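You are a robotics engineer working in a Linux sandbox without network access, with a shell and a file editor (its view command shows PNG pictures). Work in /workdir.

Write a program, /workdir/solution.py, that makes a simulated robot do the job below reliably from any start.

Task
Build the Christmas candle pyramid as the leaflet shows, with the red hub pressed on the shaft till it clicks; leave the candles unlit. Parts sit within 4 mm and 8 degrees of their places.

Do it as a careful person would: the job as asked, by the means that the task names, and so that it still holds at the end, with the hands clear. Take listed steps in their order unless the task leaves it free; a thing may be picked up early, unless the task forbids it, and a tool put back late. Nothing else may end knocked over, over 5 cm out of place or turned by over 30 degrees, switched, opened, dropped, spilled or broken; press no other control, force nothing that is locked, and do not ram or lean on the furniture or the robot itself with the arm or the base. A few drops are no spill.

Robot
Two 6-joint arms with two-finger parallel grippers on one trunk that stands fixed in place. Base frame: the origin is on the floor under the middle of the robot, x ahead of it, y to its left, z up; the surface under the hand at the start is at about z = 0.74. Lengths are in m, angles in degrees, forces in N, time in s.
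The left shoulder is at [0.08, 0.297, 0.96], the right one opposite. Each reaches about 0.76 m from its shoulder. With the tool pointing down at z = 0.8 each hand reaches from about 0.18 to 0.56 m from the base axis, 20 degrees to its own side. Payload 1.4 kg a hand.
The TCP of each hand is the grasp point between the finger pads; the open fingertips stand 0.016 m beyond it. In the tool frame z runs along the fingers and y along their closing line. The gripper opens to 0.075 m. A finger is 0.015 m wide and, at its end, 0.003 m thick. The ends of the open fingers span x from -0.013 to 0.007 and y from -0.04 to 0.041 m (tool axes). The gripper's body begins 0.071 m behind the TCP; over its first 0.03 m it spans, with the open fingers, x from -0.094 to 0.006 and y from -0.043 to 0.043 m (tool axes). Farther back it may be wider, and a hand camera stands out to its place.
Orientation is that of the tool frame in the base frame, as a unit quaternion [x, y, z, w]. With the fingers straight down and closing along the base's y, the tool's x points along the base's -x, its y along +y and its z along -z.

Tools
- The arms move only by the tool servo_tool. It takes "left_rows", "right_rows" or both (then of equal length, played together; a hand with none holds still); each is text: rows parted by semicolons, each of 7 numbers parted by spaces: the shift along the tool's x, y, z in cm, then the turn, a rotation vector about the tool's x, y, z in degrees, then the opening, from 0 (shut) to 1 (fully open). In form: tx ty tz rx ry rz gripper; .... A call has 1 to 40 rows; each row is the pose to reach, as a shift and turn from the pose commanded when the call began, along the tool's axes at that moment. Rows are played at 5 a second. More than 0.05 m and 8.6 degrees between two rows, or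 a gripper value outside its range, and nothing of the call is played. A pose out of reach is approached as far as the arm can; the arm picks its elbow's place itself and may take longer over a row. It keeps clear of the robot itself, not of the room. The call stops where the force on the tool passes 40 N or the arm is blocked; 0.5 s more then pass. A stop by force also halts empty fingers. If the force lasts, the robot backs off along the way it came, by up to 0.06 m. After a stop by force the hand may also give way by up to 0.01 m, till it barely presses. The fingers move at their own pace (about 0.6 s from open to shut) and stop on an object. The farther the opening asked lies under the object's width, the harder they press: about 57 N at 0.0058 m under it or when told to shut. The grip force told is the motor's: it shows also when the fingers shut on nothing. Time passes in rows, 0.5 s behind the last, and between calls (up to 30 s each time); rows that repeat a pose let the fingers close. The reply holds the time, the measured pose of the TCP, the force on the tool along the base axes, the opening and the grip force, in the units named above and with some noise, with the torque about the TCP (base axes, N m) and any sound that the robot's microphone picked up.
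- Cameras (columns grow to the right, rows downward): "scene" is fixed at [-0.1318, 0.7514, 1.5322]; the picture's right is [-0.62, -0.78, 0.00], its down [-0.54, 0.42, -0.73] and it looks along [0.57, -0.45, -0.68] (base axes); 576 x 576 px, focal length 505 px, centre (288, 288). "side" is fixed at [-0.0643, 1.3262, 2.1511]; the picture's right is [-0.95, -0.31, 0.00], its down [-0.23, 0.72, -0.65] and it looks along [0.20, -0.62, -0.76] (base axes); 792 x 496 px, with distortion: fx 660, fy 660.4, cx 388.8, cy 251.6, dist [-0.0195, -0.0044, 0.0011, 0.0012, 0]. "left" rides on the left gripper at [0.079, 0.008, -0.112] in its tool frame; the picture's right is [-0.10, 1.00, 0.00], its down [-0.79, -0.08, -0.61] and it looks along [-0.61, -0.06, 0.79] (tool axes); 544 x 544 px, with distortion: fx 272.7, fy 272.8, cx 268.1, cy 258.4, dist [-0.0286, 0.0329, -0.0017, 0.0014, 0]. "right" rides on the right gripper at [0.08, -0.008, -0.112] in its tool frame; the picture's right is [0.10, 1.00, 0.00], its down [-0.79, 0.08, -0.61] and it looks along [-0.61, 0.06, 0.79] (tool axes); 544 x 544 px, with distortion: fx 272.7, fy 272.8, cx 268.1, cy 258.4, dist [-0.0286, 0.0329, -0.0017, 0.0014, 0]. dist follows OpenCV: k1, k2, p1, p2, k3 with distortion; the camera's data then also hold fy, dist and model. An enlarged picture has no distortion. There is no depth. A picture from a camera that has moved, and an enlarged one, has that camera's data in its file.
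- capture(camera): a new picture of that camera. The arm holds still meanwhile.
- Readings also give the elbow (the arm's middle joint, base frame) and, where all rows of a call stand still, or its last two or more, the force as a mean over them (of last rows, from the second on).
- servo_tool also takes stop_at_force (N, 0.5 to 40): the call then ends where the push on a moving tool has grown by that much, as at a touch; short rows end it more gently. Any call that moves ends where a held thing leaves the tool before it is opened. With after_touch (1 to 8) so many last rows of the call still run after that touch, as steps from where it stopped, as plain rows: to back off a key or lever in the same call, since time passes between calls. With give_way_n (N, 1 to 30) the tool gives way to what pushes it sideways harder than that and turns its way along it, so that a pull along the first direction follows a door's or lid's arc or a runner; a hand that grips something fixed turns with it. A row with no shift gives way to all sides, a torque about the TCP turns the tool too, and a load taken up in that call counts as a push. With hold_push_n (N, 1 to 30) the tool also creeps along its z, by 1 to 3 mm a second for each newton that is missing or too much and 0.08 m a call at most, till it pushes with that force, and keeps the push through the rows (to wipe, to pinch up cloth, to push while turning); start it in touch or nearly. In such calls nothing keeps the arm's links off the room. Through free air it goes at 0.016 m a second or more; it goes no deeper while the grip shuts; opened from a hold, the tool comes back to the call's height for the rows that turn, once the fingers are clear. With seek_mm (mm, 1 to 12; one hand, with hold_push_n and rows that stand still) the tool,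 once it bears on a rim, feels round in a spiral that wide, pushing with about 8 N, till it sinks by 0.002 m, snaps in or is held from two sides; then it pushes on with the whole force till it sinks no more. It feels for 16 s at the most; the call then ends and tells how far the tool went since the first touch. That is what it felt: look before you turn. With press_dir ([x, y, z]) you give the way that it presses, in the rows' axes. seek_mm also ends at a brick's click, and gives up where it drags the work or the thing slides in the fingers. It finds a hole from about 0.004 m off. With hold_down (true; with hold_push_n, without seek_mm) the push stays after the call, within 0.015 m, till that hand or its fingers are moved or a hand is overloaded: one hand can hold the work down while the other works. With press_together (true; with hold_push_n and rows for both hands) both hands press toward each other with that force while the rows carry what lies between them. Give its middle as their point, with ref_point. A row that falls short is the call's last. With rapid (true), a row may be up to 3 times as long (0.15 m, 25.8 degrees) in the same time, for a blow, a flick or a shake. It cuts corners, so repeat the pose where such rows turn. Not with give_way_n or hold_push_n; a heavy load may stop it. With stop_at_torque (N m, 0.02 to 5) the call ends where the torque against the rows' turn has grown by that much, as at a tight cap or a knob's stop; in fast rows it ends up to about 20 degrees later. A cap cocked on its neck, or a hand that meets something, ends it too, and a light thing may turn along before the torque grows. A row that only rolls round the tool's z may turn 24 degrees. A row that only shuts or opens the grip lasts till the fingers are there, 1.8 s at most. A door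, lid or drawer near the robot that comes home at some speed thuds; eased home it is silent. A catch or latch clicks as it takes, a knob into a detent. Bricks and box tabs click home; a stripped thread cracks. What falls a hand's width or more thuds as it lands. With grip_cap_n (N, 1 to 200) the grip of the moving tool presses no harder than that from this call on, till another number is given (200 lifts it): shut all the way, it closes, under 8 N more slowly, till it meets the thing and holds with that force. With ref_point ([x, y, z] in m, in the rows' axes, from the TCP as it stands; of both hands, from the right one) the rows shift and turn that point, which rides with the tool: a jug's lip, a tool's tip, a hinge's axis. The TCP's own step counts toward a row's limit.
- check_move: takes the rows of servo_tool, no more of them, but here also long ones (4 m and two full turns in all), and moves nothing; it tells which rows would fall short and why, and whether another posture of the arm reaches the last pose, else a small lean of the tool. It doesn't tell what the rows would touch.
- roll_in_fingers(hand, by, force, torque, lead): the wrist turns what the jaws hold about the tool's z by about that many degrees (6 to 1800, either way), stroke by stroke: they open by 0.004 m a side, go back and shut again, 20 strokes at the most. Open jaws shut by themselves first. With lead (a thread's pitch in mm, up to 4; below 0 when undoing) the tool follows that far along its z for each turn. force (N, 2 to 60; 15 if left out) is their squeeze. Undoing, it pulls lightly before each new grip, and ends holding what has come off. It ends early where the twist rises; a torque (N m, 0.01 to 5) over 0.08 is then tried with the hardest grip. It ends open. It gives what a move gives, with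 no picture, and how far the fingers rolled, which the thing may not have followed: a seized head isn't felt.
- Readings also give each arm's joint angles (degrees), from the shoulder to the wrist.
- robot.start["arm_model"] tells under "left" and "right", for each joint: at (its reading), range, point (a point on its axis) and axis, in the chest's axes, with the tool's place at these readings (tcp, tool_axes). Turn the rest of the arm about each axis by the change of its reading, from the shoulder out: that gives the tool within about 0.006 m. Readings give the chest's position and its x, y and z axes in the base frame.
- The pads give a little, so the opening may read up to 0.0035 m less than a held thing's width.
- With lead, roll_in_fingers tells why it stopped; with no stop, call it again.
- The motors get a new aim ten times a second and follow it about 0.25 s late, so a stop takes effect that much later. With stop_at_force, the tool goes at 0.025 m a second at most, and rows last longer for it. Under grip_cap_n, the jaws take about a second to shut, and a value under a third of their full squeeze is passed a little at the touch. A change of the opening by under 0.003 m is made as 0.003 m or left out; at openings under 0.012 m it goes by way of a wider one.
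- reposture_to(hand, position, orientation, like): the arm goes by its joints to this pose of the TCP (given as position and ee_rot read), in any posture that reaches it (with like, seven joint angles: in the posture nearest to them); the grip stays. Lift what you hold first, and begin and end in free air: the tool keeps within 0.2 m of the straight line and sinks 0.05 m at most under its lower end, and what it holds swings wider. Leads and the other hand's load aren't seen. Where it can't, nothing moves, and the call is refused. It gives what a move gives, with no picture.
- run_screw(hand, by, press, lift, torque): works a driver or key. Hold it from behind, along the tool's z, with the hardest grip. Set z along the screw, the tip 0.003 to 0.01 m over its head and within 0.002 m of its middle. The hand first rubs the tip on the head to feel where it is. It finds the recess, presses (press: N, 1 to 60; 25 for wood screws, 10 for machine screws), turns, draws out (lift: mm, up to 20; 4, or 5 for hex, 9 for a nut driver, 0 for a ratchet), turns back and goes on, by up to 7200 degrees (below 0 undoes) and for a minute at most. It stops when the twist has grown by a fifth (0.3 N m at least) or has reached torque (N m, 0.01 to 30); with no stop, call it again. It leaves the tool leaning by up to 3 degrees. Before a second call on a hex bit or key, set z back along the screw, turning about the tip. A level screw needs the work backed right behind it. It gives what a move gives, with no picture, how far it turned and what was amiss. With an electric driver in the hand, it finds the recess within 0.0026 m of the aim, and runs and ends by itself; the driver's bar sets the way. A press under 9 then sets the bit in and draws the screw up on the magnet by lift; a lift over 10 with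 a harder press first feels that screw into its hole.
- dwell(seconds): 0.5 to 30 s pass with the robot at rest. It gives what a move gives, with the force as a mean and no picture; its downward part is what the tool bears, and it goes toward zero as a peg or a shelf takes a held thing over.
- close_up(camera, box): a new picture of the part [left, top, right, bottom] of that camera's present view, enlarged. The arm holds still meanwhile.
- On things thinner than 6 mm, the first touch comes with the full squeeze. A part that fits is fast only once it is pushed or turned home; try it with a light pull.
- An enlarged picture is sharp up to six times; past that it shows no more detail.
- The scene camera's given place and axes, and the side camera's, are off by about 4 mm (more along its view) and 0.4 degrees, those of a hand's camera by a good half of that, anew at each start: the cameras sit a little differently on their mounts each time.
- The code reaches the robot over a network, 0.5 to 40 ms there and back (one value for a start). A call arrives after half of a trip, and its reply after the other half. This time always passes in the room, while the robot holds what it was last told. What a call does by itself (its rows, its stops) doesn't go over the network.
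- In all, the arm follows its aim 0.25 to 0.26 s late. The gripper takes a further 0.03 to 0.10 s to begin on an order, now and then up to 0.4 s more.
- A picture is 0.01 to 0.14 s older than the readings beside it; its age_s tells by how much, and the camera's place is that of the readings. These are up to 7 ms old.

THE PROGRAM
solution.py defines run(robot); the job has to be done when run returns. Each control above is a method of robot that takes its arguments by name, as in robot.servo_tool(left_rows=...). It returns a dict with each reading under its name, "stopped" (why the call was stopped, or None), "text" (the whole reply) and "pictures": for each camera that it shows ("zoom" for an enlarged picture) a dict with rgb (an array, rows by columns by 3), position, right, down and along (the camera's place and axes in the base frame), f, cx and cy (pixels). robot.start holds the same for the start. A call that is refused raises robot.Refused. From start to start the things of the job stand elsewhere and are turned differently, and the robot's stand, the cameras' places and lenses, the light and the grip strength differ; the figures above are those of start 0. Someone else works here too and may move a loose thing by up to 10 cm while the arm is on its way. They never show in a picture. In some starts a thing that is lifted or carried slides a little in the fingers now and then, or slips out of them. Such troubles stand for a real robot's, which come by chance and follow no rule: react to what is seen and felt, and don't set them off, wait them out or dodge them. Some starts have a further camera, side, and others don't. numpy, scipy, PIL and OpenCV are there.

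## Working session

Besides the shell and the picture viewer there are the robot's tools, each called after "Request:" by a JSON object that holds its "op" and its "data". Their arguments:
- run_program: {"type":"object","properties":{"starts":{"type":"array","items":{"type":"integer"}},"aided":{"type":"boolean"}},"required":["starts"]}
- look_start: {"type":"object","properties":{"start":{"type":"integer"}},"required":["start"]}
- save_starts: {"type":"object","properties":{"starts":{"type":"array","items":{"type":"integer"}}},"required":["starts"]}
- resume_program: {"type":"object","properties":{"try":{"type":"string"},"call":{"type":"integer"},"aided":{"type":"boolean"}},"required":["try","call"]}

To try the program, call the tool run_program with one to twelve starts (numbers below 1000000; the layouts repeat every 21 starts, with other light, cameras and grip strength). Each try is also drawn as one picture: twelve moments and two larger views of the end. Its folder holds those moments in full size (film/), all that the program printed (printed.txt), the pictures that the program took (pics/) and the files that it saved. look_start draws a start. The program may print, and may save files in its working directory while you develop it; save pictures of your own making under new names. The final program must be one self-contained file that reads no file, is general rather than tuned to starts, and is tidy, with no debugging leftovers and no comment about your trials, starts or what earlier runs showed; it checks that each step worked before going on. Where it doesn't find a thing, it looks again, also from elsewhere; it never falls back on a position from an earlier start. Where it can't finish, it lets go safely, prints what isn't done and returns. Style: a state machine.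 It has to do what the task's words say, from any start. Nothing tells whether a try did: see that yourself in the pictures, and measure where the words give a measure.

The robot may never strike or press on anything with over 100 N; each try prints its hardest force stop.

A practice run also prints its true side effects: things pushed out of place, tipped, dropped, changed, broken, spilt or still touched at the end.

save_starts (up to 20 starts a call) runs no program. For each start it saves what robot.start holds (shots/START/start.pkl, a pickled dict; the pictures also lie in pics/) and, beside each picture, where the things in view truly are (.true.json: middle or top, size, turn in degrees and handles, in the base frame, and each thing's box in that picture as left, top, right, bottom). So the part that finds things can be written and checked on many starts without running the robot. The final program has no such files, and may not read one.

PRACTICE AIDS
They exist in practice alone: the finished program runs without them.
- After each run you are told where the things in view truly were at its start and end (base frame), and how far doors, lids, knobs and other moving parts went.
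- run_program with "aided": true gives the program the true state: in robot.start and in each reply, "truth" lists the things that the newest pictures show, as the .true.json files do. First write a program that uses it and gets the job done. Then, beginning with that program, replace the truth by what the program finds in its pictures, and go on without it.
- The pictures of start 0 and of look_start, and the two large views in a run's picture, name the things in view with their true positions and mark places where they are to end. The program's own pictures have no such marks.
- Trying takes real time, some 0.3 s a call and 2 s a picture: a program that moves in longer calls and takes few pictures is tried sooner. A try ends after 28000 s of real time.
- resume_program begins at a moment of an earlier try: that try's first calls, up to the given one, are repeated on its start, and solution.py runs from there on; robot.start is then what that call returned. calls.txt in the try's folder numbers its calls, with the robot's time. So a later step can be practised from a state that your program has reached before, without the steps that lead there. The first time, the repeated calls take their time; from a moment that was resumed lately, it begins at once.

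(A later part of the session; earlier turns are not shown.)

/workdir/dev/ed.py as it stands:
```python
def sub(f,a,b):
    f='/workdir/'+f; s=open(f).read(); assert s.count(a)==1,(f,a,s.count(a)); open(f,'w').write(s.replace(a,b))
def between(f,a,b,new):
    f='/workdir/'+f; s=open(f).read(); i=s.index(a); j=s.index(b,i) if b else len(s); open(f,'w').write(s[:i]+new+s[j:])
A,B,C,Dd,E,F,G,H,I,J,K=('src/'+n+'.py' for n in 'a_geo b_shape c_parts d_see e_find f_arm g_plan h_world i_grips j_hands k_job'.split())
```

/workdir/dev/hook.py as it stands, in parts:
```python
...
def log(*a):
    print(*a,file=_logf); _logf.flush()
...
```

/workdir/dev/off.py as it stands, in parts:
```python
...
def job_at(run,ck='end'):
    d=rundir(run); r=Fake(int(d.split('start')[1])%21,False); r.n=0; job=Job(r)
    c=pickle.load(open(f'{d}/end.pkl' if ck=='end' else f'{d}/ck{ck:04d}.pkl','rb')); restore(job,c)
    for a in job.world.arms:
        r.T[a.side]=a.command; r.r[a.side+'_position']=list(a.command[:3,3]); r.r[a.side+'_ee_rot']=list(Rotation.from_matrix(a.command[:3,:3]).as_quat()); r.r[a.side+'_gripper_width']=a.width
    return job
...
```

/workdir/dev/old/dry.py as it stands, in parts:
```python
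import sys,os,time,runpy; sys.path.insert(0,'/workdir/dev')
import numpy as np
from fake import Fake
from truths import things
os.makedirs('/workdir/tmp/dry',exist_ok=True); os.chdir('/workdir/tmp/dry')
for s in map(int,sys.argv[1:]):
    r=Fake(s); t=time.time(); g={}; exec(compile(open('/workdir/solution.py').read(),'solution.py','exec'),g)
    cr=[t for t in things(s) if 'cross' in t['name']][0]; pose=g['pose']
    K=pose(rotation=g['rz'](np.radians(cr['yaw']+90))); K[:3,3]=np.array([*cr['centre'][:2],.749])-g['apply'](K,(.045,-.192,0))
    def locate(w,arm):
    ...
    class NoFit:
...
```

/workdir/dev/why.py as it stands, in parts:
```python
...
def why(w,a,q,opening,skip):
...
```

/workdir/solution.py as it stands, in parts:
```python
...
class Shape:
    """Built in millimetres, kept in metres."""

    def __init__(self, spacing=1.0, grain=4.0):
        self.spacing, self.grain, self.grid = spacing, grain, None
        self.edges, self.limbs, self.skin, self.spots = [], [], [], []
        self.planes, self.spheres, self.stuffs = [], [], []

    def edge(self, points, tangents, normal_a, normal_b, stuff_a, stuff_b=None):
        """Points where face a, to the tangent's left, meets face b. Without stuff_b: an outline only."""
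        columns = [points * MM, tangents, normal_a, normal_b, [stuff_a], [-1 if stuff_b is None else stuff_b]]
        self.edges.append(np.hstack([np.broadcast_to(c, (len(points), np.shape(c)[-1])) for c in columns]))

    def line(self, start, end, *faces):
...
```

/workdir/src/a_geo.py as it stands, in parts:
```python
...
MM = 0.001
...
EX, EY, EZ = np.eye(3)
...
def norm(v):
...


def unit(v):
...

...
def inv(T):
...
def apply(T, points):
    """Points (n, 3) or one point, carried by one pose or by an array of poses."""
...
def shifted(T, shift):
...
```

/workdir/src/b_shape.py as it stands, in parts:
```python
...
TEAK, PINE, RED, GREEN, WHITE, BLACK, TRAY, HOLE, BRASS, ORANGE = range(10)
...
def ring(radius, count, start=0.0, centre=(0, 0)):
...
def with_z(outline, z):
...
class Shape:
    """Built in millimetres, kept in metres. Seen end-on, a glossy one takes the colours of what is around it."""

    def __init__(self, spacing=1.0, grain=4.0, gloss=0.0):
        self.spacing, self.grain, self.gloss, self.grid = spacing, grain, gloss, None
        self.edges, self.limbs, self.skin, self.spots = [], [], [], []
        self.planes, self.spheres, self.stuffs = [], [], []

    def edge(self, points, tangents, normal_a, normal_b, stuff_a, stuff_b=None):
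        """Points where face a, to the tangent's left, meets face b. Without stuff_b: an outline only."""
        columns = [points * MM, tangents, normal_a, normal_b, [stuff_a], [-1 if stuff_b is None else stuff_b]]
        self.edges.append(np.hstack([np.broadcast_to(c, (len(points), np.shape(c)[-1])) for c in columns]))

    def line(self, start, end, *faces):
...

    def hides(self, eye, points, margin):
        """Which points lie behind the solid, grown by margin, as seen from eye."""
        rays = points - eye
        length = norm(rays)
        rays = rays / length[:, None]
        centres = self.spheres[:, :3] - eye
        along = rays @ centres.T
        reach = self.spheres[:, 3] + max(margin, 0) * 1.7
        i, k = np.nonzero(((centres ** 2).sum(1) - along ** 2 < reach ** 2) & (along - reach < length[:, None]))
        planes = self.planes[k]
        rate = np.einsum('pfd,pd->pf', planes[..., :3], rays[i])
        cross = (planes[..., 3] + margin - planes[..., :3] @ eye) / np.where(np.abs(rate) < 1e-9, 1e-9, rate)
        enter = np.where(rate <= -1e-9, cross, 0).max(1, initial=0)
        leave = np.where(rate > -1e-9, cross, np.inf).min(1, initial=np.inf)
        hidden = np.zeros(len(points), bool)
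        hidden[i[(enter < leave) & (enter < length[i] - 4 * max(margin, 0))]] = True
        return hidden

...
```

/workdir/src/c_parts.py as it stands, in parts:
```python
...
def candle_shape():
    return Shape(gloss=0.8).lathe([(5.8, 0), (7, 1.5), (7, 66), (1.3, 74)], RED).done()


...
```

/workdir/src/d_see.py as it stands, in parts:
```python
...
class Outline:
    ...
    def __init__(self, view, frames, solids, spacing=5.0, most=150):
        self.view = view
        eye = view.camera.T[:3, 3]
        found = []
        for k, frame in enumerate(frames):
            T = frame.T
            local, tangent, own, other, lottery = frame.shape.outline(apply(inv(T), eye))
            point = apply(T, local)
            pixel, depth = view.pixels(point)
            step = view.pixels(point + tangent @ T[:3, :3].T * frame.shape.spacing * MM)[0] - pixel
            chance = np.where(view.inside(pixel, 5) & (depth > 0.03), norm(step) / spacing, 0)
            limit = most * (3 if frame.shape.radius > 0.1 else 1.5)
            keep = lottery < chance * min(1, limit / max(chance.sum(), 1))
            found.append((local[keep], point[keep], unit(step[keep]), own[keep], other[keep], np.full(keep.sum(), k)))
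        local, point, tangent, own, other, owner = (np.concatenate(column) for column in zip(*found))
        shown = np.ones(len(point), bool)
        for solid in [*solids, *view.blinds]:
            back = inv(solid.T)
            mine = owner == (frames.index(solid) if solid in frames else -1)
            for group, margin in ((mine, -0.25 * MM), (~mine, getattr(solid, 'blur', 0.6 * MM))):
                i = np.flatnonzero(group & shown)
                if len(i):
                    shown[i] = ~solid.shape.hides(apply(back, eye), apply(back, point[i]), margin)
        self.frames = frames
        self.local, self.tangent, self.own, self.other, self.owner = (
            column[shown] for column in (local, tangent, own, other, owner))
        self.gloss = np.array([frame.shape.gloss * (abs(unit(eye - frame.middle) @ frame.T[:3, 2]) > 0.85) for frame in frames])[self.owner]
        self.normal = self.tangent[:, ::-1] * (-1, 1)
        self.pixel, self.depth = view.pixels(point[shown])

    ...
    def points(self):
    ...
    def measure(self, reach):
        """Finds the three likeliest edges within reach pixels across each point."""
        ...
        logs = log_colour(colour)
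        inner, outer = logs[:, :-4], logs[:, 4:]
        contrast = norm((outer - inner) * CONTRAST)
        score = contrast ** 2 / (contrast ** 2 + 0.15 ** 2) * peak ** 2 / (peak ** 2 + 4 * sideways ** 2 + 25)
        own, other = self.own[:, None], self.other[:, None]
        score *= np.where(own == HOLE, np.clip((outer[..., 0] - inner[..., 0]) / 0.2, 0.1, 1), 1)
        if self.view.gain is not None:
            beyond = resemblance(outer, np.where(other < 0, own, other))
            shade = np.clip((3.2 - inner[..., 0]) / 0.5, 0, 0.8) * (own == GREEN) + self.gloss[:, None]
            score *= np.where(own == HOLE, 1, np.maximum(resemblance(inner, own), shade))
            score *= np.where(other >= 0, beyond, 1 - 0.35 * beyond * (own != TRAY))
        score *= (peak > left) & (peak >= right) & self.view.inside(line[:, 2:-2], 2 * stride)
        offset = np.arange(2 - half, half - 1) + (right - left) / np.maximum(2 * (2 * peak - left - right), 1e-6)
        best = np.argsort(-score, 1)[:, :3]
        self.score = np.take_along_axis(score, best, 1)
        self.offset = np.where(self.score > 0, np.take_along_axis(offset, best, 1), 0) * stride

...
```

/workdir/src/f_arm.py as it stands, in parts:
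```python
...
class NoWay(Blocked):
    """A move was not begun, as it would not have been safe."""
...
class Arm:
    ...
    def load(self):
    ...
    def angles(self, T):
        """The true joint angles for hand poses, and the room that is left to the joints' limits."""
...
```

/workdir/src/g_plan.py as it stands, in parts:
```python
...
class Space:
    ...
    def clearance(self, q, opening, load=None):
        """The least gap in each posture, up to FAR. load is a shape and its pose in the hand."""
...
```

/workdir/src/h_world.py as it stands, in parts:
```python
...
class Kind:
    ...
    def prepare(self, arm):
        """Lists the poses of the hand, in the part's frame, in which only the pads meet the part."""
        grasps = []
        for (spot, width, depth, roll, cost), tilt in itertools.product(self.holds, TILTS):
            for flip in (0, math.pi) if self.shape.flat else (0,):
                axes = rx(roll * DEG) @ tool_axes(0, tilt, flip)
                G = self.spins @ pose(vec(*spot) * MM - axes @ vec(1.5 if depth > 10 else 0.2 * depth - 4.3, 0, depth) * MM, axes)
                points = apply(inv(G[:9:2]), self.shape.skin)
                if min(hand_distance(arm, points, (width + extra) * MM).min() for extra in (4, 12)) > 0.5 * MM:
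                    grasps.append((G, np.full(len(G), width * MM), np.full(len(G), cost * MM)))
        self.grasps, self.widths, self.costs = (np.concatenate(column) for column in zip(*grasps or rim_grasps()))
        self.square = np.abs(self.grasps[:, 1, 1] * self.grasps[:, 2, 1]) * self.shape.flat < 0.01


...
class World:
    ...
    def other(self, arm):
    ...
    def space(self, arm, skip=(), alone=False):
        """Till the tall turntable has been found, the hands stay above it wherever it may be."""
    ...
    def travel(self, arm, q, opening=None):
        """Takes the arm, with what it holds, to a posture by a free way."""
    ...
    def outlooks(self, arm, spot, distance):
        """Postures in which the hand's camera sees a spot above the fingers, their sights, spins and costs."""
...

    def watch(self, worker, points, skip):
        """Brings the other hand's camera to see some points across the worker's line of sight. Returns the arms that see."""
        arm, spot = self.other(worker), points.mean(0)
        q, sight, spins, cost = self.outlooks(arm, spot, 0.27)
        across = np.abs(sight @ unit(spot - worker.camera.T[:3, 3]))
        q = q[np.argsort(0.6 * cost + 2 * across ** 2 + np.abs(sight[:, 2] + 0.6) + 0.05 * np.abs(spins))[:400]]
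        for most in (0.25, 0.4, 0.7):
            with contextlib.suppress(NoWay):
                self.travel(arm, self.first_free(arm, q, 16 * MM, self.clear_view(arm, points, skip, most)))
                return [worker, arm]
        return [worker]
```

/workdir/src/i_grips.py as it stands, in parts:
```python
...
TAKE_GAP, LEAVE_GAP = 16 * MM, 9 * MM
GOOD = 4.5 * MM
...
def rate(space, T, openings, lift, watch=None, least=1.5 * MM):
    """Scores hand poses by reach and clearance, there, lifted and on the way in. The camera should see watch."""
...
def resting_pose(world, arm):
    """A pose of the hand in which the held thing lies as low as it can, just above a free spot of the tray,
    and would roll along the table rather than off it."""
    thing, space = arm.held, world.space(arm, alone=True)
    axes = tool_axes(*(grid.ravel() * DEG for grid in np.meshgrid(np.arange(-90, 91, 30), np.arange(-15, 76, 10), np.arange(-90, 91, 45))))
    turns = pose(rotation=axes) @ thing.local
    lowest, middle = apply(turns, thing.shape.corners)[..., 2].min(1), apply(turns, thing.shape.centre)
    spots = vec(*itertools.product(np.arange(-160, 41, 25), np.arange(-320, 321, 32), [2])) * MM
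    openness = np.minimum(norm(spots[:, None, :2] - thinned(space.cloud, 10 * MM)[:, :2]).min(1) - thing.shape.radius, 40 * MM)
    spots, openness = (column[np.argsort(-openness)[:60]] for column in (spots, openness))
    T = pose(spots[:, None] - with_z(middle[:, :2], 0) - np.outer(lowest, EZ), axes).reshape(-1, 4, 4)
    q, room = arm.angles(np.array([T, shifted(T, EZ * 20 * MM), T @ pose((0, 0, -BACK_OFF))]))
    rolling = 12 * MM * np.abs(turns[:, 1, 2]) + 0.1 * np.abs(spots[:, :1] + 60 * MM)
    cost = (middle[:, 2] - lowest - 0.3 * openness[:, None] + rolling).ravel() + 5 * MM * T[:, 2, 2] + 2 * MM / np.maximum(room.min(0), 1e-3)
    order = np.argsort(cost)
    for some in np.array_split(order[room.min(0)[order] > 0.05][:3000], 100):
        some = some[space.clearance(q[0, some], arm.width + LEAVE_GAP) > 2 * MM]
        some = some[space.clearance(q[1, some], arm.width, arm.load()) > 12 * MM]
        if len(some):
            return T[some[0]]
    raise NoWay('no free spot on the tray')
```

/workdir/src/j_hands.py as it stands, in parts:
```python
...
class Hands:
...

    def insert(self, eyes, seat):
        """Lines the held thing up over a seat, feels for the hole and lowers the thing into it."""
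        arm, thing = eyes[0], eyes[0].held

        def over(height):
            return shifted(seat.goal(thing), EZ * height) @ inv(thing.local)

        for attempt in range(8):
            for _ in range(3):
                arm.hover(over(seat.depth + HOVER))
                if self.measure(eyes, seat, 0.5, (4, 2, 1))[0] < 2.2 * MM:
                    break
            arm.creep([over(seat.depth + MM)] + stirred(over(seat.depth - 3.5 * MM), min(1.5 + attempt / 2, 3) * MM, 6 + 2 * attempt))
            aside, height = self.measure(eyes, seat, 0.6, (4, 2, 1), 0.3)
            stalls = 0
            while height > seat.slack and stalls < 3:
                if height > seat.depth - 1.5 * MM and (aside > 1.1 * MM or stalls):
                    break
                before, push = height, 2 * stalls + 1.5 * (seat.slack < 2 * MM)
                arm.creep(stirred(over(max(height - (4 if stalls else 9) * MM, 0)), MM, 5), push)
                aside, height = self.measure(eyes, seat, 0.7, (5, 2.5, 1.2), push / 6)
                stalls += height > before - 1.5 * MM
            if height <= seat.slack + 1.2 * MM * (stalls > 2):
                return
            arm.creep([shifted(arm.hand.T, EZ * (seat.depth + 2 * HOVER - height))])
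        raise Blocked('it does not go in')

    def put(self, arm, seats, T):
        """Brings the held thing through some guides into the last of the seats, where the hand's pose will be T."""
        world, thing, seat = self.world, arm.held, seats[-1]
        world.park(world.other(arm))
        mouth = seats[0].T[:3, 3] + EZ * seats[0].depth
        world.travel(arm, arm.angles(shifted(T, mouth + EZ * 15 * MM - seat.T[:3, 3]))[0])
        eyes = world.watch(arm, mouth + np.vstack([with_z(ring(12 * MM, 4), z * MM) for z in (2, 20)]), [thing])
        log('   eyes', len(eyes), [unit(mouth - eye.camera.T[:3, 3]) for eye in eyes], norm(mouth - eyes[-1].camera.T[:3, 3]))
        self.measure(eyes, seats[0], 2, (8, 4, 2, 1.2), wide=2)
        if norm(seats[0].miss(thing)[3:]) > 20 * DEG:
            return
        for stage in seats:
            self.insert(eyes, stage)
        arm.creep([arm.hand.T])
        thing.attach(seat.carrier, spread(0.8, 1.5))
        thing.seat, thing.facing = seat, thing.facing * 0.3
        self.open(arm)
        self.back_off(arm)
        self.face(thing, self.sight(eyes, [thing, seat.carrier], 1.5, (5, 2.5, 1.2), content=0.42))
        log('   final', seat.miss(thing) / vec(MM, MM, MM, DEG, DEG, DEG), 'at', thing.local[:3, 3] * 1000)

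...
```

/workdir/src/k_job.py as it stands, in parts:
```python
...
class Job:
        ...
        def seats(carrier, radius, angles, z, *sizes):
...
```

```bash
cd /workdir/dev && cat > /tmp/e.py <<'E'
from ed import *
sub(B,'''    """Built in millimetres, kept in metres. Seen end-on, a glossy one takes the colours of what is around it."""

    def __init__(self, spacing=1.0, grain=4.0, gloss=0.0):
        self.spacing, self.grain, self.gloss, self.grid = spacing, grain, gloss, None
''','''    """Built in millimetres, kept in metres."""

    def __init__(self, spacing=1.0, grain=4.0, glossy=False):
        self.spacing, self.grain, self.glossy, self.grid = spacing, grain, glossy, None
''')
sub(B,'''    def hides(self, eye, points, margin):
''','''    def mirrors(self, eye):
        """Whether it is glossy and seen end-on from close by, so that its sides take the colours around them."""
        return self.glossy and norm(eye - self.centre) < 0.19 and abs(unit(eye - self.centre)[2]) > 0.85

    def hides(self, eye, points, margin):
''')
sub(C,"Shape(gloss=0.8)","Shape(glossy=True)")
sub(Dd,"        self.gloss = np.array([frame.shape.gloss * (abs(unit(eye - frame.middle) @ frame.T[:3, 2]) > 0.85) for frame in frames])[self.owner]\n",
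"        self.mirroring = np.array([frame.shape.mirrors(apply(inv(frame.T), eye)) for frame in frames])[self.owner]\n")
sub(Dd,"* (own == GREEN) + self.gloss[:, None]","* (own == GREEN) + 0.8 * self.mirroring[:, None]")
sub(H,'''                    grasps.append((G, np.full(len(G), width * MM), np.full(len(G), cost * MM)))
''','''                    glare = 2 * self.shape.mirrors(apply(G[0], arm.camera.local[:3, 3]))
                    grasps.append((G, np.full(len(G), width * MM), np.full(len(G), (cost + glare) * MM)))
''')
sub(H,'''    def watch(self, worker, points, skip):
        """Brings the other hand's camera to see some points across the worker's line of sight. Returns the arms that see."""
        arm, spot = self.other(worker), points.mean(0)
        q, sight, spins, cost = self.outlooks(arm, spot, 0.27)
        across = np.abs(sight @ unit(spot - worker.camera.T[:3, 3]))
        q = q[np.argsort(0.6 * cost + 2 * across ** 2 + np.abs(sight[:, 2] + 0.6) + 0.05 * np.abs(spins))[:400]]
''','''    def watch(self, worker, points, skip, afresh=False):
        """Brings the other hand's camera to see some points across the worker's line of sight and, if afresh,
        across its own present one. Returns the arms that see."""
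        arm, spot = self.other(worker), points.mean(0)
        q, sight, spins, cost = self.outlooks(arm, spot, 0.27)
        blind, stale = (sight @ unit(spot - eye.camera.T[:3, 3]) for eye in (worker, arm))
        cost = 0.6 * cost + 2 * blind ** 2 + 3 * afresh * stale ** 4 + np.abs(sight[:, 2] + 0.6) + 0.05 * np.abs(spins)
        q = q[np.argsort(cost)[:400]]
''')
sub(J,'''    def insert(self, eyes, seat):
        """Lines the held thing up over a seat, feels for the hole and lowers the thing into it."""
''','''    def oversee(self, arm, seat, afresh=False):
        """Brings the other hand's camera to see the held thing over a seat, and measures. Returns the arms that see."""
        mouth = seat.T[:3, 3] + EZ * seat.depth
        eyes = self.world.watch(arm, mouth + np.vstack([with_z(ring(12 * MM, 4), z * MM) for z in (2, 20)]), [arm.held], afresh)
        log('   eyes', len(eyes), [unit(mouth - eye.camera.T[:3, 3]) for eye in eyes], norm(mouth - eyes[-1].camera.T[:3, 3]))
        self.measure(eyes, seat, 2, (8, 4, 2, 1.2), wide=2)
        return eyes

    def insert(self, eyes, seat):
        """Lines the held thing up over a seat, feels for the hole and lowers the thing into it.
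        After some misses it looks from another side. Returns the arms that see."""
''')
sub(J,'''        for attempt in range(8):
            for _ in range(3):
''','''        for attempt in range(8):
            if attempt in (3, 6):
                eyes = self.oversee(arm, seat, afresh=True)
            for _ in range(3):
''')
sub(J,'''            if height <= seat.slack + 1.2 * MM * (stalls > 2):
                return
''','''            if height <= seat.slack + 1.2 * MM * (stalls > 2):
                return eyes
''')
between(J,"        mouth = seats[0].T[:3, 3] + EZ * seats[0].depth\n","        if norm(seats[0].miss",'''        world.travel(arm, arm.angles(shifted(T, (seats[0].T - seat.T)[:3, 3] + EZ * (seats[0].depth + 15 * MM)))[0])
        eyes = self.oversee(arm, seats[0])
''')
sub(J,"            self.insert(eyes, stage)\n","            eyes = self.insert(eyes, stage)\n")
sub(I,'''    """A pose of the hand in which the held thing lies as low as it can, just above a free spot of the tray,
    and would roll along the table rather than off it."""''','''    """A pose of the hand in which the held thing lies as low as it can, just above a free spot of the tray
    where it can be taken up again, and would roll along the table rather than off it."""''')
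sub(I,"np.arange(-160, 41, 25)","np.arange(-160, -9, 25)")
between(I,"    order = np.argsort(cost)\n    for some in np.array_split(order[room.min(0)[order] > 0.05]",None,'''    order, found = np.argsort(cost), {}
    for some in np.array_split(order[room.min(0)[order] > 0.05][:3000], 100):
        some = some[~np.isin(some // len(axes), list(found))]
        some = some[space.clearance(q[0, some], arm.width + LEAVE_GAP) > 2 * MM]
        some = some[space.clearance(q[1, some], arm.width, arm.load()) > 12 * MM]
        if len(some):
            grasps = T[some[0]] @ thing.local @ thing.kind.grasps
            score = max(rate(world.space(taker, alone=True), grasps, thing.kind.widths + TAKE_GAP, 25 * MM).max() for taker in world.arms)
            found[some[0] // len(axes)] = score, T[some[0]]
            if score > 1.5 * GOOD or len(found) > 7:
                break
    if not found:
        raise NoWay('no free spot on the tray')
    return max(found.values(), key=operator.itemgetter(0))[1]
''')
E
PYTHONPATH=$PYTHONPATH:/workdir/dev python3 /tmp/e.py; grep -n "resting_pose\|lay_down" *.py | head; cat > t12.py <<'E'
from why import *
import sys
job=job_at('039_start106'); w=job.world; t=w.parts[3]; k=t.kind
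for a in w.arms:
    T=t.T@k.grasps; q,room=a.angles(T); ok=np.flatnonzero(room>.04); c=w.space(a,[t],alone=True).clearance(q[ok],.03)
    for j in np.argsort(-c)[:4]: print(a.side,'%.1f'%(c[j]*1000),T[ok[j],:3,2],T[ok[j],:3,0],T[ok[j],:3,3]*1000,why(w,a,q[ok[j]],.03,[t]))
    print(a.side,[ (round(float(room[i]),2),T[i,:3,2],T[i,:3,0]) for i in np.argsort(T[:,2,2])[:6]])
E
python3 t12.py
```

```text
left -45.5 [ 0.42 -0.58 -0.7 ] [0.88 0.44 0.17] [  25.3  -265.42   12.92] {'tray': -3.5, 'room0': -9.1, 'room1': -0.1}
left -49.5 [ 0.18 -0.67 -0.72] [ 0.96  0.27 -0.02] [  10.88 -271.23   11.41] {'tray': -2.3, 'room0': -9.9, 'room1': -0.9}
left -49.6 [ 0.21 -0.78 -0.59] [ 0.96  0.27 -0.02] [  27.2  -264.24   11.53] {'tray': -2.2, 'room0': -9.9, 'room1': -0.9}
left -50.8 [ 0.42 -0.58 -0.7 ] [0.88 0.44 0.17] [   9.17 -271.28   11.87] {'tray': -2.9, 'room0': -10.2, 'room1': -1.2}
left [(-3.08, array([ 0.  , -0.07, -1.  ]), array([-0.96, -0.27,  0.02])), (-3.38, array([ 0.  , -0.07, -1.  ]), array([-0.96, -0.27,  0.02])), (-3.24, array([ 0.  , -0.07, -1.  ]), array([-0.96, -0.27,  0.02])), (-2.6, array([ 0.  , -0.07, -1.  ]), array([ 0.96,  0.27, -0.02])), (-2.49, array([ 0.  , -0.07, -1.  ]), array([ 0.96,  0.27, -0.02])), (-2.71, array([ 0.  , -0.07, -1.  ]), array([ 0.96,  0.27, -0.02]))]
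right -5.4 [ 0.   -0.07 -1.  ] [-0.96 -0.27  0.02] [   5.95 -276.51   13.16] {'tray': -1.3, 'room0': -1.1, 'roomball5': -1.3}
right -6.2 [ 0.25  0.   -0.97] [-0.93 -0.28 -0.24] [  21.75 -271.99   13.93] {'tray': -1.3, 'room0': -1.2}
right -9.6 [ 0.21  0.17 -0.96] [-0.94 -0.24 -0.24] [  22.09 -273.17   13.91] {'tray': -0.4, 'room0': -1.9}
right -9.7 [-0.04  0.1  -0.99] [-0.96 -0.27  0.02] [   6.24 -277.52   13.14] {'tray': -0.5, 'room0': -1.8, 'roomball5': -9.7}
right [(0.68, array([ 0.  , -0.07, -1.  ]), array([-0.96, -0.27,  0.02])), (0.54, array([ 0.  , -0.07, -1.  ]), array([-0.96, -0.27,  0.02])), (0.6, array([ 0.  , -0.07, -1.  ]), array([-0.96, -0.27,  0.02])), (-0.94, array([ 0.  , -0.07, -1.  ]), array([ 0.96,  0.27, -0.02])), (-0.94, array([ 0.  , -0.07, -1.  ]), array([ 0.96,  0.27, -0.02])), (-0.95, array([ 0.  , -0.07, -1.  ]), array([ 0.96,  0.27, -0.02]))]
```

```bash
cd /workdir; ls; wc -l src/*; cat dev/mk.sh; cat dev/all.sh; cat dev/ed.py
```

```text
__pycache__
dev
pics
runs
shots
solution.py
src
start0
tmp
   186 src/a_geo.py
   217 src/b_shape.py
   118 src/c_parts.py
   322 src/d_see.py
   279 src/e_find.py
   266 src/f_arm.py
   156 src/g_plan.py
   404 src/h_world.py
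   301 src/i_grips.py
   400 src/j_hands.py
   337 src/k_job.py
  2986 total
#!/bin/bash
# dev build: sources, hooks and extra lines; mk.sh [-s STOP] [-r RUN CALL] [files]
cd /workdir; X=""
while [[ $1 == -* ]]; do case $1 in
 -s) X+="STOP_AT='$2'"$'\n'; shift 2;;
 -r) X+=$(python3 - <<P
import pickle,base64,glob
c=pickle.load(open(glob.glob('runs/$2*/ck%04d.pkl'%$3)[0],'rb')); c['pictures']={s:dict(a['lens']) for s,a in zip(('left','right'),c['arms'])}
print('RESUME=%r'%base64.b64encode(pickle.dumps(c)))
P
)$'\n'; shift 3;;
esac; done
(cat src/*.py dev/rec.py dev/hook.py; echo "$X"; cat /dev/null "$@") > solution.py; python3 -m py_compile solution.py
#!/bin/bash
cd /workdir/dev; export OMP_NUM_THREADS=1 OPENBLAS_NUM_THREADS=1
(python3 dry.py ${A:-0 2 4 6 8 10 12 14 16 18 20} > ../tmp/o1 2>&1 & python3 dry.py ${B:-1 3 5 7 9 11 13 15 17 19} > ../tmp/o2 2>&1; wait); sort -n ../tmp/o1 ../tmp/o2 | cut -c1-190
def sub(f,a,b):
    f='/workdir/'+f; s=open(f).read(); assert s.count(a)==1,(f,a,s.count(a)); open(f,'w').write(s.replace(a,b))
def between(f,a,b,new):
    f='/workdir/'+f; s=open(f).read(); i=s.index(a); j=s.index(b,i) if b else len(s); open(f,'w').write(s[:i]+new+s[j:])
A,B,C,Dd,E,F,G,H,I,J,K=('src/'+n+'.py' for n in 'a_geo b_shape c_parts d_see e_find f_arm g_plan h_world i_grips j_hands k_job'.split())
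```

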